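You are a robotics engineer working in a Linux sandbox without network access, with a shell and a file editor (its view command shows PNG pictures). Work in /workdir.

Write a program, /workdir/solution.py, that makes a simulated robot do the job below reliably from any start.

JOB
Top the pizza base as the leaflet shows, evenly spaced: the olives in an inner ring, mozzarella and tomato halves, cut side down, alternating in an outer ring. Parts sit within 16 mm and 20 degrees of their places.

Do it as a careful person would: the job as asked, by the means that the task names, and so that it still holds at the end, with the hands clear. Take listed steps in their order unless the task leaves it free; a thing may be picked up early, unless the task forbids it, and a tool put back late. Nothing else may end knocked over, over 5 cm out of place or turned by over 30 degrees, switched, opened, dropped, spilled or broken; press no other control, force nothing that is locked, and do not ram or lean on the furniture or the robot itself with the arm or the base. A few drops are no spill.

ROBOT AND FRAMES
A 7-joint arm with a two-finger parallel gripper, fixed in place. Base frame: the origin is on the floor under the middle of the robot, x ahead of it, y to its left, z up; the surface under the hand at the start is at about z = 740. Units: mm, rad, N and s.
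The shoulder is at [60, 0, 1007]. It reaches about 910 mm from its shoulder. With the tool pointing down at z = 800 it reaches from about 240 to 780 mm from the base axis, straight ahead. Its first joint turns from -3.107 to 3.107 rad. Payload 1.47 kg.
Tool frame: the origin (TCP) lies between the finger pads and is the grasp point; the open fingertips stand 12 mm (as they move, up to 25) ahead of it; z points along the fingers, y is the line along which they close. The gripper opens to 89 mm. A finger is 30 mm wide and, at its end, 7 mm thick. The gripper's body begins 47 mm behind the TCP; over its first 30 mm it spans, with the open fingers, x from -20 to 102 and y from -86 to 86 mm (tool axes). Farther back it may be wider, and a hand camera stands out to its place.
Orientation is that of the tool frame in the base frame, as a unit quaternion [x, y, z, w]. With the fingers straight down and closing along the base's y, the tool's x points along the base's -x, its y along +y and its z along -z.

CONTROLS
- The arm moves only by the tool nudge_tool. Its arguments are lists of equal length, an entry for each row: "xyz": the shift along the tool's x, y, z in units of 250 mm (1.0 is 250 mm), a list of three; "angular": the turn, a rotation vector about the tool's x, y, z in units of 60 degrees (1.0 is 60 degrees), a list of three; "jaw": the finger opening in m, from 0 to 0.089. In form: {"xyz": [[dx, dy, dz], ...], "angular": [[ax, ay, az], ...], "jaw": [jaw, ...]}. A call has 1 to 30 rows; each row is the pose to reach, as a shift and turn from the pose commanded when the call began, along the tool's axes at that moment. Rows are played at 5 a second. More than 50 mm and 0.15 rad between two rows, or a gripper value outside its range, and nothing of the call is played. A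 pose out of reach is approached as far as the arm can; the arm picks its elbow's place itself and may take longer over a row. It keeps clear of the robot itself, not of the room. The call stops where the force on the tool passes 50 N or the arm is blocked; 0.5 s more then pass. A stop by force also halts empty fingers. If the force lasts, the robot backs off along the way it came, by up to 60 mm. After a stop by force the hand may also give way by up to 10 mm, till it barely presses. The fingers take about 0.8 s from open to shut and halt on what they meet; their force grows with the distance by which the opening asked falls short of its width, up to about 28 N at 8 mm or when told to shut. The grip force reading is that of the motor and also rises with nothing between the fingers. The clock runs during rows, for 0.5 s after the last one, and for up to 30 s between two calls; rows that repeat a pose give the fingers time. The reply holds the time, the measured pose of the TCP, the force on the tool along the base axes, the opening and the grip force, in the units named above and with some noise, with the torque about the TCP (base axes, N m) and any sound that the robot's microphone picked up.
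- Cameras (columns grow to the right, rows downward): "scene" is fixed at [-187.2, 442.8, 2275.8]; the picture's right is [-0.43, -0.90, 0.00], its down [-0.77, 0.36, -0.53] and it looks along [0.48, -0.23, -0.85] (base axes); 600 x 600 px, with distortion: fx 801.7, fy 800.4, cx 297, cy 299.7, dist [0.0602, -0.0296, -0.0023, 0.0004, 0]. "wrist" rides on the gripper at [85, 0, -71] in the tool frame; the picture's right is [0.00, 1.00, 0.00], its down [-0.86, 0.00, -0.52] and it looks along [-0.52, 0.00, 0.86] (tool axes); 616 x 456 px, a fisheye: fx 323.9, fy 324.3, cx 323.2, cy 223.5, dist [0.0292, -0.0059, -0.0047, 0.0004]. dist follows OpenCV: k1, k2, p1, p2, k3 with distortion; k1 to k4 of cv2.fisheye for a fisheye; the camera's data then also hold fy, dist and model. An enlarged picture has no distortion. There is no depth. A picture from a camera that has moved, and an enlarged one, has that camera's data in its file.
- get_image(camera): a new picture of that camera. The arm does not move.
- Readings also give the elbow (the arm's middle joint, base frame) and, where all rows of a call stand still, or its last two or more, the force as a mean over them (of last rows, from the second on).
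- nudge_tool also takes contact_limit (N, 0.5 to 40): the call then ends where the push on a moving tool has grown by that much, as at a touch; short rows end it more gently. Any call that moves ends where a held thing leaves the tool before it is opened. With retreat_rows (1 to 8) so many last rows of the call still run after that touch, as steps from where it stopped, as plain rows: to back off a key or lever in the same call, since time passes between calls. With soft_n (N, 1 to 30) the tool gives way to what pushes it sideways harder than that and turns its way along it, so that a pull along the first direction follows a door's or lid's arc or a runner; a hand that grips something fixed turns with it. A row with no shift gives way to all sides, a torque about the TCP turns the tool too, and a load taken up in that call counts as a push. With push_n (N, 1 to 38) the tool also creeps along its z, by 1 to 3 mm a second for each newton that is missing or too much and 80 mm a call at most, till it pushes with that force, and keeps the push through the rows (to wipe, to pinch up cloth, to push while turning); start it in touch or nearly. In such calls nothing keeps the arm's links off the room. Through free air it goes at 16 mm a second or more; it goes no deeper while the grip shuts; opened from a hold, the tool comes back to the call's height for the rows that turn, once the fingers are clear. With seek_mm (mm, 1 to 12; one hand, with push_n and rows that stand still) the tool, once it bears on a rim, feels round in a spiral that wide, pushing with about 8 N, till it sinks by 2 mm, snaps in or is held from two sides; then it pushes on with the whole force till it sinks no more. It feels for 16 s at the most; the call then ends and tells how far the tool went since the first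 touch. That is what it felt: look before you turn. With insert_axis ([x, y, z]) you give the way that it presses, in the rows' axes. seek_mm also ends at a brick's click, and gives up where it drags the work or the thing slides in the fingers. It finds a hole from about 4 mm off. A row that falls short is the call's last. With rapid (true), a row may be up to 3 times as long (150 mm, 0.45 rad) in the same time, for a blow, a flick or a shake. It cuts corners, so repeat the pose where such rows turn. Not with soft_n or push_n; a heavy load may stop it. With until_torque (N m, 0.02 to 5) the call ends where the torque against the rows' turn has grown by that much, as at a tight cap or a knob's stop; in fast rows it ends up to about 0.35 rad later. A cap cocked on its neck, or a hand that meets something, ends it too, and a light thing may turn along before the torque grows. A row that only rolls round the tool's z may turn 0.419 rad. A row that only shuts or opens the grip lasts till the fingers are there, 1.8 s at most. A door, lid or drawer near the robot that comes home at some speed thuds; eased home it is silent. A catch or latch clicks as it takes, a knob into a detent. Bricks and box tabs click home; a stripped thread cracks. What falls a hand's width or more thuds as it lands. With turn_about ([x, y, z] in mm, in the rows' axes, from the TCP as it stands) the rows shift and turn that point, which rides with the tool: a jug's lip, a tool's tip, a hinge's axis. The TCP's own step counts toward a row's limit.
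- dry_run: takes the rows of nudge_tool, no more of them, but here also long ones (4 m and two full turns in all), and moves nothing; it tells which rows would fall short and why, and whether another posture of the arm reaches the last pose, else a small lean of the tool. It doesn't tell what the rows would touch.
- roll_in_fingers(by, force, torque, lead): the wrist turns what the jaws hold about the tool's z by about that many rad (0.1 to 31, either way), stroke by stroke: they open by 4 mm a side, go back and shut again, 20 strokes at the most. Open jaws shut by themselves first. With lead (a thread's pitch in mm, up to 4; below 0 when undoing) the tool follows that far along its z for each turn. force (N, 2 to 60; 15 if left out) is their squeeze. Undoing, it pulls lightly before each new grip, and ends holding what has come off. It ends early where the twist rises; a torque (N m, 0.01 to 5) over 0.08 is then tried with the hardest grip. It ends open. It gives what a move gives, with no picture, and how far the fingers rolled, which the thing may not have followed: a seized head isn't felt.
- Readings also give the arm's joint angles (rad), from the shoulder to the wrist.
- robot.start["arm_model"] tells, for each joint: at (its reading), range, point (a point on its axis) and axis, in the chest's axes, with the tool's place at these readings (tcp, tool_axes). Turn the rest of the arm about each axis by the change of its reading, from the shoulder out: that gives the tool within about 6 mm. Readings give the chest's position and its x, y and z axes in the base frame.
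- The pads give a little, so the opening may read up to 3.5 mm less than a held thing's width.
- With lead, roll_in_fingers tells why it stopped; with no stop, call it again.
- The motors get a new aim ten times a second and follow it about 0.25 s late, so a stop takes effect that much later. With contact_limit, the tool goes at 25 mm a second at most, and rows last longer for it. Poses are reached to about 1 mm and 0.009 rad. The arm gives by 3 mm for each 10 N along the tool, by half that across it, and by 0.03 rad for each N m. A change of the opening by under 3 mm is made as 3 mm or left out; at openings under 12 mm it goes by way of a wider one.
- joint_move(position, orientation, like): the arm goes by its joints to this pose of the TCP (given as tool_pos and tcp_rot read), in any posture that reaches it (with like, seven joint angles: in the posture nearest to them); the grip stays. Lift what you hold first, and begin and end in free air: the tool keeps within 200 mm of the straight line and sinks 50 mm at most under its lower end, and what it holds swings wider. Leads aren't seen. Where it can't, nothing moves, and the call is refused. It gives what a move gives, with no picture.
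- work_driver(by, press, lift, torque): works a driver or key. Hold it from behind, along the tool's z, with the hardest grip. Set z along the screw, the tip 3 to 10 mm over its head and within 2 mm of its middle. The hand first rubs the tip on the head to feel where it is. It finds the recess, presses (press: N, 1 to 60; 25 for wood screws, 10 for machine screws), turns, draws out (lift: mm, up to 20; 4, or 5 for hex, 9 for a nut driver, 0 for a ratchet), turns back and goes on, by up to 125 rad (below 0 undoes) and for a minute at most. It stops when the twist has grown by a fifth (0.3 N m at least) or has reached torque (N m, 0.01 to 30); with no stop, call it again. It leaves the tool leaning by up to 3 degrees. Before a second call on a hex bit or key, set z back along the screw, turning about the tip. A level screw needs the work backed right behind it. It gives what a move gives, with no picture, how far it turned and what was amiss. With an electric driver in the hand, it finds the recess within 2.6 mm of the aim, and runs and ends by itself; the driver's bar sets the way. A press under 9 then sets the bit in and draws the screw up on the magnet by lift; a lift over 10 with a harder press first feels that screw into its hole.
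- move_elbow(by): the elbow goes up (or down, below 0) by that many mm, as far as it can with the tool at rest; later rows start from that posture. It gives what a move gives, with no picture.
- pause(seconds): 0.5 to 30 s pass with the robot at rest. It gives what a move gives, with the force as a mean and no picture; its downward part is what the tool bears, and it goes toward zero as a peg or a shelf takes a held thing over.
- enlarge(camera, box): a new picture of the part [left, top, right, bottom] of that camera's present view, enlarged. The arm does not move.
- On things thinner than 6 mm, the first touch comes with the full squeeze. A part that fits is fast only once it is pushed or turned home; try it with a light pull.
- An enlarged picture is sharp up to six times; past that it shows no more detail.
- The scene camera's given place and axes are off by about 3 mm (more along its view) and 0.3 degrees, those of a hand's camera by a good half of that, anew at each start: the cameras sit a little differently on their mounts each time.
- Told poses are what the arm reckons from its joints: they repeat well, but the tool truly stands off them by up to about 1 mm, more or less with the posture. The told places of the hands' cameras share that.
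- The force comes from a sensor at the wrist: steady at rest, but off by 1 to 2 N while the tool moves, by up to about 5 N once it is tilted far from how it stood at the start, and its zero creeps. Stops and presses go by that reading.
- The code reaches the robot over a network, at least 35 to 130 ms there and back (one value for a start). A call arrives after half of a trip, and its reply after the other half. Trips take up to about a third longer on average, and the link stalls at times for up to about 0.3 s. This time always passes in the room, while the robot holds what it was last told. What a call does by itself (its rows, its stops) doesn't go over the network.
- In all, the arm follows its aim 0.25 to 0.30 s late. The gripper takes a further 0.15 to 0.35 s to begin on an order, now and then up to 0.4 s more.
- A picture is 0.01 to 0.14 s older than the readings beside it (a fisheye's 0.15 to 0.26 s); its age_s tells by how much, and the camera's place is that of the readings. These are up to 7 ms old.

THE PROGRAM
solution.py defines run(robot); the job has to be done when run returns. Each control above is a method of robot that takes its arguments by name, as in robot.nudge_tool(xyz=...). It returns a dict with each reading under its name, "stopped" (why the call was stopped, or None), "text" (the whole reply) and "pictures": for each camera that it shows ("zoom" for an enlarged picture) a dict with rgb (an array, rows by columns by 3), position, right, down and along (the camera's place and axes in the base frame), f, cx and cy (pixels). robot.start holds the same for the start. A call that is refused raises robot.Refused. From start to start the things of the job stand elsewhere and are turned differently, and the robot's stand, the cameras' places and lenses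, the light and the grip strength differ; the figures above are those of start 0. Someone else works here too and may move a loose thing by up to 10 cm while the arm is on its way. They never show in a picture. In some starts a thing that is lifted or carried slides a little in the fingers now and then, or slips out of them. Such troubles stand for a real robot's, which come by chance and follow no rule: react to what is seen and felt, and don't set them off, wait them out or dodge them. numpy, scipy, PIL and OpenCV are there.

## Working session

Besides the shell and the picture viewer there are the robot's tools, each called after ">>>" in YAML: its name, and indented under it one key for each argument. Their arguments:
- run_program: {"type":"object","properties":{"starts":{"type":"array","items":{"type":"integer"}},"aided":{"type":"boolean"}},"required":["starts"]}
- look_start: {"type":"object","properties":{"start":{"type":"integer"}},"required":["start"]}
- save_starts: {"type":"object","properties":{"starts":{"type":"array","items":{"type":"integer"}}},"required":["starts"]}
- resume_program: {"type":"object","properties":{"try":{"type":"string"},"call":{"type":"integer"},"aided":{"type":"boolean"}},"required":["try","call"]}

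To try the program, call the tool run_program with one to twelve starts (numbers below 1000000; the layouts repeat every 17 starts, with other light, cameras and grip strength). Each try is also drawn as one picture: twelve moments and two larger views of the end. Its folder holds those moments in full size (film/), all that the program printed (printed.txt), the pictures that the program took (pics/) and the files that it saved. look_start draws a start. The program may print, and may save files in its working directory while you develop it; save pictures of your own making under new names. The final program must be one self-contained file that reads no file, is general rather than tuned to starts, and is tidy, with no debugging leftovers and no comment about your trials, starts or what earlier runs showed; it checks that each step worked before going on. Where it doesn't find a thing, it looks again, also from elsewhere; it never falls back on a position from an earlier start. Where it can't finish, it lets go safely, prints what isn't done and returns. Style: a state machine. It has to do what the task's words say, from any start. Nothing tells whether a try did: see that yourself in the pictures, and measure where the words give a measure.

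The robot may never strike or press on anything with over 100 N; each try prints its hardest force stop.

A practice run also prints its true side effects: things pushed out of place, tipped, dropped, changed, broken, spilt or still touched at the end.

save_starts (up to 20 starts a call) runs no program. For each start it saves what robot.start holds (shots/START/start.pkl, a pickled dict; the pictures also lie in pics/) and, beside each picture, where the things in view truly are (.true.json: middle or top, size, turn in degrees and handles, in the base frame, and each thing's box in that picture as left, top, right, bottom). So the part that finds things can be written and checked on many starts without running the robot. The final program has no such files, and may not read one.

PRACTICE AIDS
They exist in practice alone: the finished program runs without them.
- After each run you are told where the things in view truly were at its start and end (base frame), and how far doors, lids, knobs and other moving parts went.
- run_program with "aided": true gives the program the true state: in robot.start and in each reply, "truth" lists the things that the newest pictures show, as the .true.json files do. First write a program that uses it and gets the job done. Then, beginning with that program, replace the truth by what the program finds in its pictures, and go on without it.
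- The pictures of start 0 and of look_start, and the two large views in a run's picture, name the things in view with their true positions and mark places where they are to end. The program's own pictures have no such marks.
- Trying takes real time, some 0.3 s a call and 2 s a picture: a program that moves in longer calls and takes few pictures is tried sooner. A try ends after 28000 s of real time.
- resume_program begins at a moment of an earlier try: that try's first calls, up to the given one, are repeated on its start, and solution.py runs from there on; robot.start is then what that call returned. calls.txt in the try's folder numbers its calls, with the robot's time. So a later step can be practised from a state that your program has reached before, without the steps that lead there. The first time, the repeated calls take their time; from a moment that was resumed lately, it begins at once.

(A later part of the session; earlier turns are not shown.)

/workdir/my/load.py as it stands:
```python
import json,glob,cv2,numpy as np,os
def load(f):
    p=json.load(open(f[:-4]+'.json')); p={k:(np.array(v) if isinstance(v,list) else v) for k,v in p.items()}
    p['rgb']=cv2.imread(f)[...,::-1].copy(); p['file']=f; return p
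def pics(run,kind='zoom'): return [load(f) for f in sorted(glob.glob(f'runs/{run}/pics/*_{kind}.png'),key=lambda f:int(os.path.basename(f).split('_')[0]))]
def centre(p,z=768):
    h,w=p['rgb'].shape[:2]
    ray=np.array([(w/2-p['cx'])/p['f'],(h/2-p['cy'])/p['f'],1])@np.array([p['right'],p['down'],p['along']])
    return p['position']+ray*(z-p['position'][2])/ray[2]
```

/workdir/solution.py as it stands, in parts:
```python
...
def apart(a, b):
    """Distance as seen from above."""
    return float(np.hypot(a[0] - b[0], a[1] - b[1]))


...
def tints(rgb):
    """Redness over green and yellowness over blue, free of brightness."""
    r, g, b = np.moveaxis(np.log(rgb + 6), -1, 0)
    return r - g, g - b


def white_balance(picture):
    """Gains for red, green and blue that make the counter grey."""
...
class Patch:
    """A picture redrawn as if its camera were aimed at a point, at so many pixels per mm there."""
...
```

>>> run_program:
  starts: [104,121,138,103,107,109,111,102,106,108,115,128]
  aided: true

```text
start 104: the program ran to its end; ended at 72 s after 53 calls; force stops 0; side effects: none; picture: runs/020_start104/film.png
truly, at the start (base frame, mm): pizza base middle [605.0, -70.0, 764.0], turned -90.0 degrees; black olive middle [577.0, -289.0, 767.0], turned -90.0 degrees; black olive middle [573.0, -348.0, 767.0], turned -23.0 degrees; black olive middle [577.0, -409.0, 767.0], turned 44.0 degrees; black olive middle [633.0, -291.0, 767.0], turned 111.0 degrees; black olive middle [637.0, -352.0, 767.0], turned 178.0 degrees; black olive middle [634.0, -409.0, 767.0], turned -115.0 degrees; mozzarella ball middle [655.0, 270.0, 769.0], turned -90.0 degrees; mozzarella ball middle [651.0, 212.0, 769.0], turned -23.0 degrees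; mozzarella ball middle [655.0, 151.0, 769.0], turned 44.0 degrees; mozzarella ball middle [711.0, 269.0, 769.0], turned 111.0 degrees; mozzarella ball middle [715.0, 208.0, 769.0], turned 178.0 degrees; mozzarella ball middle [711.0, 151.0, 769.0], turned -115.0 degrees; cherry tomato half middle [504.0, 209.0, 768.0], turned 101.0 degrees; cherry tomato half middle [431.0, 229.0, 756.0], turned 24.0 degrees; cherry tomato half middle [411.0, 145.0, 750.0], turned -132.0 degrees
truly, at the end (base frame, mm): pizza base middle [605.0, -70.0, 764.0], turned -90.0 degrees; black olive middle [577.0, -289.0, 767.0], turned -90.0 degrees; black olive middle [573.0, -348.0, 767.0], turned -23.0 degrees; black olive middle [577.0, -409.0, 767.0], turned 44.0 degrees; black olive middle [633.0, -291.0, 767.0], turned 111.0 degrees; black olive middle [637.0, -352.0, 767.0], turned 178.0 degrees; black olive middle [634.0, -409.0, 767.0], turned -115.0 degrees; mozzarella ball middle [655.0, 270.0, 769.0], turned -90.0 degrees; mozzarella ball middle [651.0, 212.0, 769.0], turned -23.0 degrees; mozzarella ball middle [655.0, 151.0, 769.0], turned 44.0 degrees; mozzarella ball middle [711.0, 269.0, 769.0], turned 111.0 degrees; mozzarella ball middle [715.0, 208.0, 769.0], turned 178.0 degrees; mozzarella ball middle [711.0, 151.0, 769.0], turned -115.0 degrees; cherry tomato half middle [504.0, 209.0, 768.0], turned 101.0 degrees; cherry tomato half middle [431.0, 229.0, 756.0], turned 24.0 degrees; cherry tomato half middle [411.0, 145.0, 750.0], turned -132.0 degrees
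board [610. -72. 754.] 158 436 pizza [607.8 -71.4 765. ] -90
olive [94, 90, 86, 84, 83, 74] []
mozzarella ball [83, 75, 72, 70, 65, 47] []
tomato half [85, 85, 81, 77, 70, 69] []
tomato half [0.81] [411. 147. 768.] [411.0, 145.0, 750.0] 180
tomato half [0.7] [436. 230. 768.] [431.0, 229.0, 756.0] 37
tomato half [0.9] [506. 209. 768.] [504.0, 209.0, 768.0] 0
olive [0.76] [ 636. -411.  768.] [634.0, -409.0, 767.0] 0

start 121: the program ran to its end; ended at 67 s after 53 calls; force stops 0; side effects: none; picture: runs/020_start121/film.png
truly, at the start (base frame, mm): pizza base middle [605.0, -70.0, 764.0], turned -90.0 degrees; black olive middle [577.0, -289.0, 767.0], turned -90.0 degrees; black olive middle [573.0, -348.0, 767.0], turned -23.0 degrees; black olive middle [577.0, -409.0, 767.0], turned 44.0 degrees; black olive middle [633.0, -291.0, 767.0], turned 111.0 degrees; black olive middle [637.0, -352.0, 767.0], turned 178.0 degrees; black olive middle [634.0, -409.0, 767.0], turned -115.0 degrees; mozzarella ball middle [655.0, 270.0, 769.0], turned -90.0 degrees; mozzarella ball middle [651.0, 212.0, 769.0], turned -23.0 degrees; mozzarella ball middle [655.0, 151.0, 769.0], turned 44.0 degrees; mozzarella ball middle [711.0, 269.0, 769.0], turned 111.0 degrees; mozzarella ball middle [715.0, 208.0, 769.0], turned 178.0 degrees; mozzarella ball middle [711.0, 151.0, 769.0], turned -115.0 degrees; cherry tomato half middle [504.0, 209.0, 768.0], turned 101.0 degrees; cherry tomato half middle [431.0, 229.0, 756.0], turned 24.0 degrees; cherry tomato half middle [411.0, 145.0, 750.0], turned -132.0 degrees
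truly, at the end (base frame, mm): pizza base middle [605.0, -70.0, 764.0], turned -90.0 degrees; black olive middle [577.0, -289.0, 767.0], turned -90.0 degrees; black olive middle [573.0, -348.0, 767.0], turned -23.0 degrees; black olive middle [577.0, -409.0, 767.0], turned 44.0 degrees; black olive middle [633.0, -291.0, 767.0], turned 111.0 degrees; black olive middle [637.0, -352.0, 767.0], turned 178.0 degrees; black olive middle [634.0, -409.0, 767.0], turned -115.0 degrees; mozzarella ball middle [655.0, 270.0, 769.0], turned -90.0 degrees; mozzarella ball middle [651.0, 212.0, 769.0], turned -23.0 degrees; mozzarella ball middle [655.0, 151.0, 769.0], turned 44.0 degrees; mozzarella ball middle [711.0, 269.0, 769.0], turned 111.0 degrees; mozzarella ball middle [715.0, 208.0, 769.0], turned 178.0 degrees; mozzarella ball middle [711.0, 151.0, 769.0], turned -115.0 degrees; cherry tomato half middle [514.0, 238.0, 768.0], turned 99.0 degrees; cherry tomato half middle [431.0, 229.0, 756.0], turned 24.0 degrees; cherry tomato half middle [411.0, 145.0, 750.0], turned -132.0 degrees
board [610. -68. 754.] 158 436 pizza [607.1 -70.  765. ] -90
olive [78, 75, 73, 72, 62, 58] []
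mozzarella ball [70, 68, 67, 58, 56, 56, 55] [(712, 269)]
tomato half [70, 69, 46] []
tomato half [] [502. 212. 768.] [514.0, 238.0, 768.0] 0
tomato half [0.71] [556. 270. 768.] [514.0, 238.0, 768.0] 0
tomato half [0.56] [560. 210. 768.] [514.0, 238.0, 768.0] 0
olive [0.61] [ 574. -349.  768.] [573.0, -348.0, 767.0] 0

start 138: the program ran to its end; ended at 69 s after 53 calls; force stops 0; side effects: none; picture: runs/020_start138/film.png
truly, at the start (base frame, mm): pizza base middle [605.0, -70.0, 764.0], turned -90.0 degrees; black olive middle [577.0, -289.0, 767.0], turned -90.0 degrees; black olive middle [573.0, -348.0, 767.0], turned -23.0 degrees; black olive middle [577.0, -409.0, 767.0], turned 44.0 degrees; black olive middle [633.0, -291.0, 767.0], turned 111.0 degrees; black olive middle [637.0, -352.0, 767.0], turned 178.0 degrees; black olive middle [634.0, -409.0, 767.0], turned -115.0 degrees; mozzarella ball middle [655.0, 270.0, 769.0], turned -90.0 degrees; mozzarella ball middle [651.0, 212.0, 769.0], turned -23.0 degrees; mozzarella ball middle [655.0, 151.0, 769.0], turned 44.0 degrees; mozzarella ball middle [711.0, 269.0, 769.0], turned 111.0 degrees; mozzarella ball middle [715.0, 208.0, 769.0], turned 178.0 degrees; mozzarella ball middle [711.0, 151.0, 769.0], turned -115.0 degrees; cherry tomato half middle [504.0, 209.0, 768.0], turned 101.0 degrees; cherry tomato half middle [431.0, 229.0, 756.0], turned 24.0 degrees; cherry tomato half middle [411.0, 145.0, 750.0], turned -132.0 degrees
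truly, at the end (base frame, mm): pizza base middle [605.0, -70.0, 764.0], turned -90.0 degrees; black olive middle [577.0, -289.0, 767.0], turned -90.0 degrees; black olive middle [573.0, -348.0, 767.0], turned -23.0 degrees; black olive middle [577.0, -409.0, 767.0], turned 44.0 degrees; black olive middle [633.0, -291.0, 767.0], turned 111.0 degrees; black olive middle [637.0, -352.0, 767.0], turned 178.0 degrees; black olive middle [634.0, -409.0, 767.0], turned -115.0 degrees; mozzarella ball middle [655.0, 270.0, 769.0], turned -90.0 degrees; mozzarella ball middle [651.0, 212.0, 769.0], turned -23.0 degrees; mozzarella ball middle [655.0, 151.0, 769.0], turned 44.0 degrees; mozzarella ball middle [711.0, 269.0, 769.0], turned 111.0 degrees; mozzarella ball middle [715.0, 208.0, 769.0], turned 178.0 degrees; mozzarella ball middle [711.0, 151.0, 769.0], turned -115.0 degrees; cherry tomato half middle [504.0, 209.0, 768.0], turned 101.0 degrees; cherry tomato half middle [431.0, 229.0, 756.0], turned 24.0 degrees; cherry tomato half middle [411.0, 145.0, 750.0], turned -132.0 degrees
board [610. -68. 754.] 158 436 pizza [608.5 -68.9 765. ] -90
olive [90, 85, 83, 79, 64, 61] []
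mozzarella ball [86, 72, 68, 63, 53, 41] []
tomato half [86, 83, 82, 81, 77, 76] []
tomato half [0.81] [410. 147. 768.] [411.0, 145.0, 750.0] 180
tomato half [0.71] [435. 231. 768.] [431.0, 229.0, 756.0] 37
tomato half [0.88] [506. 211. 768.] [504.0, 209.0, 768.0] 0
olive [0.82] [ 636. -290.  768.] [633.0, -291.0, 767.0] 0

start 103: the program ran to its end; ended at 68 s after 53 calls; force stops 0; side effects: none; picture: runs/020_start103/film.png
truly, at the start (base frame, mm): pizza base middle [605.0, -20.0, 764.0], turned -90.0 degrees; black olive middle [577.0, -239.0, 767.0], turned -90.0 degrees; black olive middle [573.0, -298.0, 767.0], turned -23.0 degrees; black olive middle [577.0, -359.0, 767.0], turned 44.0 degrees; black olive middle [633.0, -241.0, 767.0], turned 111.0 degrees; black olive middle [637.0, -302.0, 767.0], turned 178.0 degrees; black olive middle [634.0, -359.0, 767.0], turned -115.0 degrees; mozzarella ball middle [655.0, 320.0, 769.0], turned -90.0 degrees; mozzarella ball middle [651.0, 262.0, 769.0], turned -23.0 degrees; mozzarella ball middle [655.0, 201.0, 769.0], turned 44.0 degrees; mozzarella ball middle [711.0, 319.0, 769.0], turned 111.0 degrees; mozzarella ball middle [715.0, 258.0, 769.0], turned 178.0 degrees; mozzarella ball middle [711.0, 201.0, 769.0], turned -115.0 degrees; cherry tomato half middle [411.0, 262.0, 751.0], turned -87.0 degrees; cherry tomato half middle [493.0, 298.0, 768.0], turned -11.0 degrees; cherry tomato half middle [499.0, 201.0, 768.0], turned 44.0 degrees
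truly, at the end (base frame, mm): pizza base middle [605.0, -20.0, 764.0], turned -90.0 degrees; black olive middle [577.0, -239.0, 767.0], turned -90.0 degrees; black olive middle [573.0, -298.0, 767.0], turned -23.0 degrees; black olive middle [577.0, -359.0, 767.0], turned 44.0 degrees; black olive middle [633.0, -241.0, 767.0], turned 111.0 degrees; black olive middle [637.0, -302.0, 767.0], turned 178.0 degrees; black olive middle [634.0, -359.0, 767.0], turned -115.0 degrees; mozzarella ball middle [655.0, 320.0, 769.0], turned -90.0 degrees; mozzarella ball middle [651.0, 262.0, 769.0], turned -23.0 degrees; mozzarella ball middle [655.0, 201.0, 769.0], turned 44.0 degrees; mozzarella ball middle [711.0, 319.0, 769.0], turned 111.0 degrees; mozzarella ball middle [715.0, 258.0, 769.0], turned 178.0 degrees; mozzarella ball middle [711.0, 201.0, 769.0], turned -115.0 degrees; cherry tomato half middle [411.0, 262.0, 751.0], turned -87.0 degrees; cherry tomato half middle [493.0, 298.0, 768.0], turned -11.0 degrees; cherry tomato half middle [499.0, 201.0, 768.0], turned 44.0 degrees
board [610. -24. 754.] 158 436 pizza [606.9 -21.7 765. ] -90
olive [91, 87, 87, 75, 75, 67] []
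mozzarella ball [70, 70, 70, 65, 54, 51] []
tomato half [79, 77, 76, 76, 76, 73] []
tomato half [0.82] [416. 263. 768.] [411.0, 262.0, 751.0] 135
tomato half [0.8] [494. 299. 768.] [493.0, 298.0, 768.0] 0
tomato half [0.84] [500. 201. 768.] [499.0, 201.0, 768.0] 0
olive [0.81] [ 634. -241.  768.] [633.0, -241.0, 767.0] 0

start 107: the program ran to its end; ended at 72 s after 53 calls; force stops 0; side effects: none; picture: runs/020_start107/film.png
truly, at the start (base frame, mm): pizza base middle [605.0, -70.0, 764.0], turned -90.0 degrees; black olive middle [577.0, -289.0, 767.0], turned -90.0 degrees; black olive middle [573.0, -348.0, 767.0], turned -23.0 degrees; black olive middle [577.0, -409.0, 767.0], turned 44.0 degrees; black olive middle [633.0, -291.0, 767.0], turned 111.0 degrees; black olive middle [637.0, -352.0, 767.0], turned 178.0 degrees; black olive middle [634.0, -409.0, 767.0], turned -115.0 degrees; mozzarella ball middle [655.0, 270.0, 769.0], turned -90.0 degrees; mozzarella ball middle [651.0, 212.0, 769.0], turned -23.0 degrees; mozzarella ball middle [655.0, 151.0, 769.0], turned 44.0 degrees; mozzarella ball middle [711.0, 269.0, 769.0], turned 111.0 degrees; mozzarella ball middle [715.0, 208.0, 769.0], turned 178.0 degrees; mozzarella ball middle [711.0, 151.0, 769.0], turned -115.0 degrees; cherry tomato half middle [410.0, 267.0, 751.0], turned 67.0 degrees; cherry tomato half middle [483.0, 205.0, 768.0], turned -118.0 degrees; cherry tomato half middle [499.0, 151.0, 768.0], turned 44.0 degrees
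truly, at the end (base frame, mm): pizza base middle [605.0, -70.0, 764.0], turned -90.0 degrees; black olive middle [577.0, -289.0, 767.0], turned -90.0 degrees; black olive middle [573.0, -348.0, 767.0], turned -23.0 degrees; black olive middle [577.0, -409.0, 767.0], turned 44.0 degrees; black olive middle [633.0, -291.0, 767.0], turned 111.0 degrees; black olive middle [637.0, -352.0, 767.0], turned 178.0 degrees; black olive middle [634.0, -409.0, 767.0], turned -115.0 degrees; mozzarella ball middle [655.0, 270.0, 769.0], turned -90.0 degrees; mozzarella ball middle [651.0, 212.0, 769.0], turned -23.0 degrees; mozzarella ball middle [655.0, 151.0, 769.0], turned 44.0 degrees; mozzarella ball middle [711.0, 269.0, 769.0], turned 111.0 degrees; mozzarella ball middle [715.0, 208.0, 769.0], turned 178.0 degrees; mozzarella ball middle [711.0, 151.0, 769.0], turned -115.0 degrees; cherry tomato half middle [410.0, 267.0, 751.0], turned 67.0 degrees; cherry tomato half middle [483.0, 205.0, 768.0], turned -118.0 degrees; cherry tomato half middle [499.0, 151.0, 768.0], turned 44.0 degrees
board [606. -70. 754.] 157 433 pizza [604.1 -69.4 765. ] -90
olive [82, 75, 73, 64, 62, 60] []
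mozzarella ball [71, 66, 66, 63, 57, 46] []
tomato half [91, 85, 81, 79, 72, 69] []
tomato half [0.8] [412. 268. 768.] [410.0, 267.0, 751.0] 135
tomato half [0.78] [482. 206. 768.] [483.0, 205.0, 768.0] 0
tomato half [0.82] [497. 152. 768.] [499.0, 151.0, 768.0] 0
olive [0.52] [ 573. -346.  768.] [573.0, -348.0, 767.0] 0

start 109: the program ran to its end; ended at 72 s after 53 calls; force stops 0; side effects: none; picture: runs/020_start109/film.png
truly, at the start (base frame, mm): pizza base middle [605.0, -70.0, 764.0], turned -90.0 degrees; black olive middle [577.0, -289.0, 767.0], turned -90.0 degrees; black olive middle [573.0, -348.0, 767.0], turned -23.0 degrees; black olive middle [577.0, -409.0, 767.0], turned 44.0 degrees; black olive middle [633.0, -291.0, 767.0], turned 111.0 degrees; black olive middle [637.0, -352.0, 767.0], turned 178.0 degrees; black olive middle [634.0, -409.0, 767.0], turned -115.0 degrees; mozzarella ball middle [655.0, 270.0, 769.0], turned -90.0 degrees; mozzarella ball middle [651.0, 212.0, 769.0], turned -23.0 degrees; mozzarella ball middle [655.0, 151.0, 769.0], turned 44.0 degrees; mozzarella ball middle [711.0, 269.0, 769.0], turned 111.0 degrees; mozzarella ball middle [715.0, 208.0, 769.0], turned 178.0 degrees; mozzarella ball middle [711.0, 151.0, 769.0], turned -115.0 degrees; cherry tomato half middle [479.0, 209.0, 768.0], turned 110.0 degrees; cherry tomato half middle [425.0, 193.0, 750.0], turned -161.0 degrees; cherry tomato half middle [416.0, 132.0, 751.0], turned -62.0 degrees
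truly, at the end (base frame, mm): pizza base middle [605.0, -70.0, 764.0], turned -90.0 degrees; black olive middle [577.0, -289.0, 767.0], turned -90.0 degrees; black olive middle [573.0, -348.0, 767.0], turned -23.0 degrees; black olive middle [577.0, -409.0, 767.0], turned 44.0 degrees; black olive middle [633.0, -291.0, 767.0], turned 111.0 degrees; black olive middle [637.0, -352.0, 767.0], turned 178.0 degrees; black olive middle [634.0, -409.0, 767.0], turned -115.0 degrees; mozzarella ball middle [655.0, 270.0, 769.0], turned -90.0 degrees; mozzarella ball middle [651.0, 212.0, 769.0], turned -23.0 degrees; mozzarella ball middle [655.0, 151.0, 769.0], turned 44.0 degrees; mozzarella ball middle [711.0, 269.0, 769.0], turned 111.0 degrees; mozzarella ball middle [715.0, 208.0, 769.0], turned 178.0 degrees; mozzarella ball middle [711.0, 151.0, 769.0], turned -115.0 degrees; cherry tomato half middle [479.0, 209.0, 768.0], turned 110.0 degrees; cherry tomato half middle [425.0, 193.0, 750.0], turned -161.0 degrees; cherry tomato half middle [416.0, 132.0, 751.0], turned -62.0 degrees
board [606. -70. 754.] 158 438 pizza [605.2 -70.1 765. ] -90
olive [89, 76, 74, 72, 61, 52] []
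mozzarella ball [70, 66, 66, 62, 60, 51] []
tomato half [84, 80, 74, 73, 70, 66] []
tomato half [0.8] [420. 132. 768.] [416.0, 132.0, 751.0] 135
tomato half [0.82] [425. 195. 768.] [425.0, 193.0, 750.0] 0
tomato half [0.77] [479. 209. 768.] [479.0, 209.0, 768.0] 0
olive [0.65] [ 572. -348.  768.] [573.0, -348.0, 767.0] 0

start 111: the program ran to its end; ended at 71 s after 53 calls; force stops 0; side effects: none; picture: runs/020_start111/film.png
truly, at the start (base frame, mm): pizza base middle [605.0, -70.0, 764.0], turned -90.0 degrees; black olive middle [577.0, -289.0, 767.0], turned -90.0 degrees; black olive middle [573.0, -348.0, 767.0], turned -23.0 degrees; black olive middle [577.0, -409.0, 767.0], turned 44.0 degrees; black olive middle [633.0, -291.0, 767.0], turned 111.0 degrees; black olive middle [637.0, -352.0, 767.0], turned 178.0 degrees; black olive middle [634.0, -409.0, 767.0], turned -115.0 degrees; mozzarella ball middle [655.0, 270.0, 769.0], turned -90.0 degrees; mozzarella ball middle [651.0, 212.0, 769.0], turned -23.0 degrees; mozzarella ball middle [655.0, 151.0, 769.0], turned 44.0 degrees; mozzarella ball middle [711.0, 269.0, 769.0], turned 111.0 degrees; mozzarella ball middle [715.0, 208.0, 769.0], turned 178.0 degrees; mozzarella ball middle [711.0, 151.0, 769.0], turned -115.0 degrees; cherry tomato half middle [493.0, 204.0, 768.0], turned -71.0 degrees; cherry tomato half middle [420.0, 264.0, 752.0], turned 80.0 degrees; cherry tomato half middle [430.0, 169.0, 756.0], turned 96.0 degrees
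truly, at the end (base frame, mm): pizza base middle [605.0, -70.0, 764.0], turned -90.0 degrees; black olive middle [577.0, -289.0, 767.0], turned -90.0 degrees; black olive middle [573.0, -348.0, 767.0], turned -23.0 degrees; black olive middle [577.0, -409.0, 767.0], turned 44.0 degrees; black olive middle [633.0, -291.0, 767.0], turned 111.0 degrees; black olive middle [637.0, -352.0, 767.0], turned 178.0 degrees; black olive middle [634.0, -409.0, 767.0], turned -115.0 degrees; mozzarella ball middle [655.0, 270.0, 769.0], turned -90.0 degrees; mozzarella ball middle [651.0, 212.0, 769.0], turned -23.0 degrees; mozzarella ball middle [655.0, 151.0, 769.0], turned 44.0 degrees; mozzarella ball middle [711.0, 269.0, 769.0], turned 111.0 degrees; mozzarella ball middle [715.0, 208.0, 769.0], turned 178.0 degrees; mozzarella ball middle [711.0, 151.0, 769.0], turned -115.0 degrees; cherry tomato half middle [493.0, 204.0, 768.0], turned -71.0 degrees; cherry tomato half middle [420.0, 264.0, 752.0], turned 80.0 degrees; cherry tomato half middle [430.0, 169.0, 756.0], turned 96.0 degrees
board [606. -68. 754.] 158 436 pizza [605.4 -69.  765. ] -90
olive [89, 82, 82, 73, 73, 67] []
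mozzarella ball [67, 66, 60, 60, 59, 52] []
tomato half [68, 65, 64, 59, 57] []
tomato half [0.63] [431. 168. 768.] [430.0, 169.0, 756.0] 39
tomato half [0.59] [493. 206. 768.] [493.0, 204.0, 768.0] 0
tomato half [0.71] [555. 152. 768.] [493.0, 204.0, 768.0] 0
olive [0.6] [ 635. -408.  768.] [634.0, -409.0, 767.0] 0

start 102: the program ran to its end; ended at 70 s after 53 calls; force stops 0; side effects: none; picture: runs/020_start102/film.png
truly, at the start (base frame, mm): pizza base middle [646.0, 30.0, 764.0], turned 18.0 degrees; black olive middle [627.0, -189.0, 767.0], turned -90.0 degrees; black olive middle [623.0, -248.0, 767.0], turned -23.0 degrees; black olive middle [627.0, -309.0, 767.0], turned 44.0 degrees; black olive middle [683.0, -191.0, 767.0], turned 111.0 degrees; black olive middle [687.0, -252.0, 767.0], turned 178.0 degrees; black olive middle [684.0, -309.0, 767.0], turned -115.0 degrees; mozzarella ball middle [705.0, 370.0, 769.0], turned -90.0 degrees; mozzarella ball middle [701.0, 312.0, 769.0], turned -23.0 degrees; mozzarella ball middle [705.0, 251.0, 769.0], turned 44.0 degrees; mozzarella ball middle [761.0, 369.0, 769.0], turned 111.0 degrees; mozzarella ball middle [765.0, 308.0, 769.0], turned 178.0 degrees; mozzarella ball middle [761.0, 251.0, 769.0], turned -115.0 degrees; cherry tomato half middle [549.0, 370.0, 768.0], turned -90.0 degrees; cherry tomato half middle [481.0, 358.0, 756.0], turned 54.0 degrees; cherry tomato half middle [465.0, 268.0, 750.0], turned 161.0 degrees
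truly, at the end (base frame, mm): pizza base middle [646.0, 30.0, 764.0], turned 18.0 degrees; black olive middle [627.0, -189.0, 767.0], turned -90.0 degrees; black olive middle [623.0, -248.0, 767.0], turned -23.0 degrees; black olive middle [627.0, -309.0, 767.0], turned 44.0 degrees; black olive middle [683.0, -191.0, 767.0], turned 111.0 degrees; black olive middle [687.0, -252.0, 767.0], turned 178.0 degrees; black olive middle [684.0, -309.0, 767.0], turned -115.0 degrees; mozzarella ball middle [705.0, 370.0, 769.0], turned -90.0 degrees; mozzarella ball middle [701.0, 312.0, 769.0], turned -23.0 degrees; mozzarella ball middle [705.0, 251.0, 769.0], turned 44.0 degrees; mozzarella ball middle [761.0, 369.0, 769.0], turned 111.0 degrees; mozzarella ball middle [765.0, 308.0, 769.0], turned 178.0 degrees; mozzarella ball middle [761.0, 251.0, 769.0], turned -115.0 degrees; cherry tomato half middle [549.0, 370.0, 768.0], turned -90.0 degrees; cherry tomato half middle [481.0, 358.0, 756.0], turned 54.0 degrees; cherry tomato half middle [465.0, 268.0, 750.0], turned 161.0 degrees
board [654.  32. 754.] 158 436 pizza [645.4  30.6 765. ] 18
olive [89, 84, 84, 81, 79, 77] []
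mozzarella ball [68, 66, 63, 58, 56, 51] []
tomato half [87, 87, 82, 80, 78, 76, 63] [(609, 309)]
tomato half [0.75] [464. 268. 768.] [465.0, 268.0, 750.0] 0
tomato half [0.82] [464. 271. 768.] [465.0, 268.0, 750.0] 0
tomato half [0.72] [483. 359. 768.] [481.0, 358.0, 756.0] 46
olive [0.71] [ 684. -309.  768.] [684.0, -309.0, 767.0] 0

start 106: the program ran to its end; ended at 71 s after 53 calls; force stops 0; side effects: none; picture: runs/020_start106/film.png
truly, at the start (base frame, mm): pizza base middle [605.0, -70.0, 764.0], turned -90.0 degrees; black olive middle [577.0, -289.0, 767.0], turned -90.0 degrees; black olive middle [573.0, -348.0, 767.0], turned -23.0 degrees; black olive middle [577.0, -409.0, 767.0], turned 44.0 degrees; black olive middle [633.0, -291.0, 767.0], turned 111.0 degrees; black olive middle [637.0, -352.0, 767.0], turned 178.0 degrees; black olive middle [634.0, -409.0, 767.0], turned -115.0 degrees; mozzarella ball middle [655.0, 270.0, 769.0], turned -90.0 degrees; mozzarella ball middle [651.0, 212.0, 769.0], turned -23.0 degrees; mozzarella ball middle [655.0, 151.0, 769.0], turned 44.0 degrees; mozzarella ball middle [711.0, 269.0, 769.0], turned 111.0 degrees; mozzarella ball middle [715.0, 208.0, 769.0], turned 178.0 degrees; mozzarella ball middle [711.0, 151.0, 769.0], turned -115.0 degrees; cherry tomato half middle [431.0, 262.0, 756.0], turned -166.0 degrees; cherry tomato half middle [475.0, 196.0, 768.0], turned -90.0 degrees; cherry tomato half middle [430.0, 121.0, 756.0], turned -49.0 degrees
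truly, at the end (base frame, mm): pizza base middle [605.0, -70.0, 764.0], turned -90.0 degrees; black olive middle [577.0, -289.0, 767.0], turned -90.0 degrees; black olive middle [573.0, -348.0, 767.0], turned -23.0 degrees; black olive middle [577.0, -409.0, 767.0], turned 44.0 degrees; black olive middle [633.0, -291.0, 767.0], turned 111.0 degrees; black olive middle [637.0, -352.0, 767.0], turned 178.0 degrees; black olive middle [634.0, -409.0, 767.0], turned -115.0 degrees; mozzarella ball middle [655.0, 270.0, 769.0], turned -90.0 degrees; mozzarella ball middle [651.0, 212.0, 769.0], turned -23.0 degrees; mozzarella ball middle [655.0, 151.0, 769.0], turned 44.0 degrees; mozzarella ball middle [711.0, 269.0, 769.0], turned 111.0 degrees; mozzarella ball middle [715.0, 208.0, 769.0], turned 178.0 degrees; mozzarella ball middle [711.0, 151.0, 769.0], turned -115.0 degrees; cherry tomato half middle [431.0, 262.0, 756.0], turned -166.0 degrees; cherry tomato half middle [475.0, 196.0, 768.0], turned -90.0 degrees; cherry tomato half middle [430.0, 121.0, 756.0], turned -49.0 degrees
board [608. -74. 754.] 156 438 pizza [606.1 -72.7 765. ] -90
olive [100, 99, 95, 93, 92, 87] []
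mozzarella ball [76, 72, 68, 59, 59, 54] []
tomato half [82, 81, 80, 78, 72, 60] []
tomato half [0.72] [434. 122. 768.] [430.0, 121.0, 756.0] 38
tomato half [0.75] [436. 261. 768.] [431.0, 262.0, 756.0] 43
tomato half [0.66] [477. 197. 768.] [475.0, 196.0, 768.0] 0
olive [0.86] [ 578. -291.  768.] [577.0, -289.0, 767.0] 0

start 108: the program ran to its end; ended at 72 s after 53 calls; force stops 0; side effects: none; picture: runs/020_start108/film.png
truly, at the start (base frame, mm): pizza base middle [605.0, -120.0, 764.0], turned -90.0 degrees; black olive middle [577.0, -339.0, 767.0], turned -90.0 degrees; black olive middle [573.0, -398.0, 767.0], turned -23.0 degrees; black olive middle [577.0, -459.0, 767.0], turned 44.0 degrees; black olive middle [633.0, -341.0, 767.0], turned 111.0 degrees; black olive middle [637.0, -402.0, 767.0], turned 178.0 degrees; black olive middle [634.0, -459.0, 767.0], turned -115.0 degrees; mozzarella ball middle [655.0, 220.0, 769.0], turned -90.0 degrees; mozzarella ball middle [651.0, 162.0, 769.0], turned -23.0 degrees; mozzarella ball middle [655.0, 101.0, 769.0], turned 44.0 degrees; mozzarella ball middle [711.0, 219.0, 769.0], turned 111.0 degrees; mozzarella ball middle [715.0, 158.0, 769.0], turned 178.0 degrees; mozzarella ball middle [711.0, 101.0, 769.0], turned -115.0 degrees; cherry tomato half middle [499.0, 220.0, 768.0], turned -90.0 degrees; cherry tomato half middle [429.0, 216.0, 756.0], turned -147.0 degrees; cherry tomato half middle [399.0, 102.0, 750.0], turned 73.0 degrees
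truly, at the end (base frame, mm): pizza base middle [605.0, -120.0, 764.0], turned -90.0 degrees; black olive middle [577.0, -339.0, 767.0], turned -90.0 degrees; black olive middle [573.0, -398.0, 767.0], turned -23.0 degrees; black olive middle [577.0, -459.0, 767.0], turned 44.0 degrees; black olive middle [633.0, -341.0, 767.0], turned 111.0 degrees; black olive middle [637.0, -402.0, 767.0], turned 178.0 degrees; black olive middle [634.0, -459.0, 767.0], turned -115.0 degrees; mozzarella ball middle [655.0, 220.0, 769.0], turned -90.0 degrees; mozzarella ball middle [651.0, 162.0, 769.0], turned -23.0 degrees; mozzarella ball middle [655.0, 101.0, 769.0], turned 44.0 degrees; mozzarella ball middle [711.0, 219.0, 769.0], turned 111.0 degrees; mozzarella ball middle [715.0, 158.0, 769.0], turned 178.0 degrees; mozzarella ball middle [711.0, 101.0, 769.0], turned -115.0 degrees; cherry tomato half middle [499.0, 220.0, 768.0], turned -90.0 degrees; cherry tomato half middle [429.0, 216.0, 756.0], turned -147.0 degrees; cherry tomato half middle [399.0, 102.0, 750.0], turned 73.0 degrees
board [ 606. -122.  754.] 158 438 pizza [ 605.  -121.7  765. ] -90
olive [88, 85, 84, 72, 69, 62] []
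mozzarella ball [86, 84, 80, 72, 67, 61] []
tomato half [94, 91, 90, 88, 86, 84, 67] [(432, 216)]
tomato half [0.85] [400. 100. 768.] [399.0, 102.0, 750.0] 0
tomato half [0.84] [399. 104. 768.] [399.0, 102.0, 750.0] 0
tomato half [0.86] [499. 219. 768.] [499.0, 220.0, 768.0] 0
olive [0.72] [ 572. -399.  768.] [573.0, -398.0, 767.0] 0

start 115: the program ran to its end; ended at 69 s after 53 calls; force stops 0; side effects: none; picture: runs/020_start115/film.png
truly, at the start (base frame, mm): pizza base middle [605.0, -120.0, 764.0], turned -90.0 degrees; black olive middle [577.0, -339.0, 767.0], turned -90.0 degrees; black olive middle [573.0, -398.0, 767.0], turned -23.0 degrees; black olive middle [577.0, -459.0, 767.0], turned 44.0 degrees; black olive middle [633.0, -341.0, 767.0], turned 111.0 degrees; black olive middle [637.0, -402.0, 767.0], turned 178.0 degrees; black olive middle [634.0, -459.0, 767.0], turned -115.0 degrees; mozzarella ball middle [655.0, 220.0, 769.0], turned -90.0 degrees; mozzarella ball middle [651.0, 162.0, 769.0], turned -23.0 degrees; mozzarella ball middle [655.0, 101.0, 769.0], turned 44.0 degrees; mozzarella ball middle [711.0, 219.0, 769.0], turned 111.0 degrees; mozzarella ball middle [715.0, 158.0, 769.0], turned 178.0 degrees; mozzarella ball middle [711.0, 101.0, 769.0], turned -115.0 degrees; cherry tomato half middle [428.0, 207.0, 750.0], turned 169.0 degrees; cherry tomato half middle [418.0, 147.0, 750.0], turned 51.0 degrees; cherry tomato half middle [430.0, 86.0, 756.0], turned 92.0 degrees
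truly, at the end (base frame, mm): pizza base middle [605.0, -120.0, 764.0], turned -90.0 degrees; black olive middle [577.0, -339.0, 767.0], turned -90.0 degrees; black olive middle [573.0, -398.0, 767.0], turned -23.0 degrees; black olive middle [577.0, -459.0, 767.0], turned 44.0 degrees; black olive middle [633.0, -341.0, 767.0], turned 111.0 degrees; black olive middle [637.0, -402.0, 767.0], turned 178.0 degrees; black olive middle [634.0, -459.0, 767.0], turned -115.0 degrees; mozzarella ball middle [655.0, 220.0, 769.0], turned -90.0 degrees; mozzarella ball middle [651.0, 162.0, 769.0], turned -23.0 degrees; mozzarella ball middle [655.0, 101.0, 769.0], turned 44.0 degrees; mozzarella ball middle [711.0, 219.0, 769.0], turned 111.0 degrees; mozzarella ball middle [715.0, 158.0, 769.0], turned 178.0 degrees; mozzarella ball middle [711.0, 101.0, 769.0], turned -115.0 degrees; cherry tomato half middle [428.0, 207.0, 750.0], turned 169.0 degrees; cherry tomato half middle [418.0, 147.0, 750.0], turned 51.0 degrees; cherry tomato half middle [555.0, 219.0, 768.0], turned 111.0 degrees
board [ 604. -118.  754.] 159 439 pizza [ 603.4 -120.2  765. ] -90
olive [80, 75, 73, 66, 55, 50] []
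mozzarella ball [73, 65, 63, 62, 61, 59] []
tomato half [83, 76, 75, 74, 64, 63] []
tomato half [0.64] [418. 147. 768.] [418.0, 147.0, 750.0] 0
tomato half [0.69] [428. 207. 768.] [428.0, 207.0, 750.0] 0
tomato half [0.58] [433.  86. 768.] [430.0, 86.0, 756.0] 36
olive [0.65] [ 572. -398.  768.] [573.0, -398.0, 767.0] 0

start 128: the program ran to its end; ended at 70 s after 53 calls; force stops 0; side effects: none; picture: runs/020_start128/film.png
truly, at the start (base frame, mm): pizza base middle [605.0, -70.0, 764.0], turned -90.0 degrees; black olive middle [577.0, -289.0, 767.0], turned -90.0 degrees; black olive middle [573.0, -348.0, 767.0], turned -23.0 degrees; black olive middle [577.0, -409.0, 767.0], turned 44.0 degrees; black olive middle [633.0, -291.0, 767.0], turned 111.0 degrees; black olive middle [637.0, -352.0, 767.0], turned 178.0 degrees; black olive middle [634.0, -409.0, 767.0], turned -115.0 degrees; mozzarella ball middle [655.0, 270.0, 769.0], turned -90.0 degrees; mozzarella ball middle [651.0, 212.0, 769.0], turned -23.0 degrees; mozzarella ball middle [655.0, 151.0, 769.0], turned 44.0 degrees; mozzarella ball middle [711.0, 269.0, 769.0], turned 111.0 degrees; mozzarella ball middle [715.0, 208.0, 769.0], turned 178.0 degrees; mozzarella ball middle [711.0, 151.0, 769.0], turned -115.0 degrees; cherry tomato half middle [493.0, 204.0, 768.0], turned -71.0 degrees; cherry tomato half middle [420.0, 264.0, 752.0], turned 80.0 degrees; cherry tomato half middle [430.0, 169.0, 756.0], turned 96.0 degrees
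truly, at the end (base frame, mm): pizza base middle [605.0, -70.0, 764.0], turned -90.0 degrees; black olive middle [577.0, -289.0, 767.0], turned -90.0 degrees; black olive middle [573.0, -348.0, 767.0], turned -23.0 degrees; black olive middle [577.0, -409.0, 767.0], turned 44.0 degrees; black olive middle [633.0, -291.0, 767.0], turned 111.0 degrees; black olive middle [637.0, -352.0, 767.0], turned 178.0 degrees; black olive middle [634.0, -409.0, 767.0], turned -115.0 degrees; mozzarella ball middle [655.0, 270.0, 769.0], turned -90.0 degrees; mozzarella ball middle [651.0, 212.0, 769.0], turned -23.0 degrees; mozzarella ball middle [655.0, 151.0, 769.0], turned 44.0 degrees; mozzarella ball middle [711.0, 269.0, 769.0], turned 111.0 degrees; mozzarella ball middle [715.0, 208.0, 769.0], turned 178.0 degrees; mozzarella ball middle [711.0, 151.0, 769.0], turned -115.0 degrees; cherry tomato half middle [493.0, 204.0, 768.0], turned -71.0 degrees; cherry tomato half middle [420.0, 264.0, 752.0], turned 80.0 degrees; cherry tomato half middle [555.0, 269.0, 768.0], turned 111.0 degrees
board [610. -70. 754.] 158 442 pizza [607.8 -70.2 765. ] -90
olive [95, 91, 91, 90, 87, 83] []
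mozzarella ball [72, 70, 64, 62, 61, 57] []
tomato half [85, 76, 75, 73, 67, 48] []
tomato half [0.53] [424. 264. 768.] [420.0, 264.0, 752.0] 110
tomato half [0.73] [433. 170. 768.] [430.0, 169.0, 756.0] 39
tomato half [0.8] [495. 205. 768.] [493.0, 204.0, 768.0] 0
olive [0.75] [ 636. -291.  768.] [633.0, -291.0, 767.0] 0
```

```bash
cd /workdir && cat > my/t_glare.py <<'E'
import sys; sys.path[:0]=['.','my']
from solution import *
from load import *
rows=[]
for run,pts in (('020_start121',[(411,145,752),(431,229,756),(504,209,768),(555,151,768),(555,270,768),(558,210,768)]),('020_start111',[(420,264,752),(430,169,756),(493,204,768),(555,151,768),(555,270,768),(558,210,768)])):
    g=white_balance(pics(run,'wrist')[0]); Z=pics(run)[:8]; row=[]
    for pt in pts:
        pt=np.array(pt,float); p=min(Z,key=lambda p:apart(centre(p),pt)); p=dict(p,rgb=p['rgb']*g)
        pa=Patch(p,pt,30,4); r,y=tints(pa.rgb[100:140,100:140].reshape(-1,3))
        print(run,pt,'red',np.percentile(r,[10,50,90]).round(2),'yellow',np.percentile(y,[10,50,90]).round(2),pa.rgb[120,120].round())
        row.append(np.clip(pa.rgb,0,255))
    rows.append(np.hstack(row))
cv2.imwrite('my/m0.png',np.vstack(rows)[...,::-1])
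E
python3 my/t_glare.py
```

```text
020_start121 [411. 145. 752.] red [0.03 0.03 0.04] yellow [0.06 0.07 0.08] [251. 242. 227.]
020_start121 [431. 229. 756.] red [0.05 0.06 0.07] yellow [0.06 0.19 0.54] [243. 229. 186.]
020_start121 [504. 209. 768.] red [0.06 0.07 0.1 ] yellow [0.05 0.25 0.62] [241. 224. 171.]
020_start121 [555. 151. 768.] red [0.06 0.07 0.08] yellow [0.08 0.16 0.45] [256. 238. 198.]
020_start121 [555. 270. 768.] red [0.06 0.07 0.12] yellow [0.11 0.36 0.88] [237. 220. 147.]
020_start121 [558. 210. 768.] red [0.06 0.08 0.18] yellow [0.18 0.43 1.23] [235. 217. 132.]
020_start111 [420. 264. 752.] red [-0.06 -0.01  0.04] yellow [0.04 0.2  0.55] [236. 239. 201.]
020_start111 [430. 169. 756.] red [-0.02  0.06  0.17] yellow [0.12 0.68 1.67] [229. 218. 106.]
020_start111 [493. 204. 768.] red [-0.05  0.04  0.12] yellow [0.02 0.37 0.83] [236. 229. 164.]
020_start111 [555. 151. 768.] red [0.02 0.03 0.06] yellow [0.05 0.31 0.61] [229. 221. 165.]
020_start111 [555. 270. 768.] red [-0.05  0.02  0.08] yellow [0.03 0.32 0.72] [236. 233. 177.]
020_start111 [558. 210. 768.] red [0.04 0.13 0.28] yellow [0.31 0.85 1.68] [198. 178.  88.][ WARN:0@0.873] global loadsave.cpp:1063 imwrite_ Unsupported depth image for selected encoder is fallbacked to CV_8U.
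```

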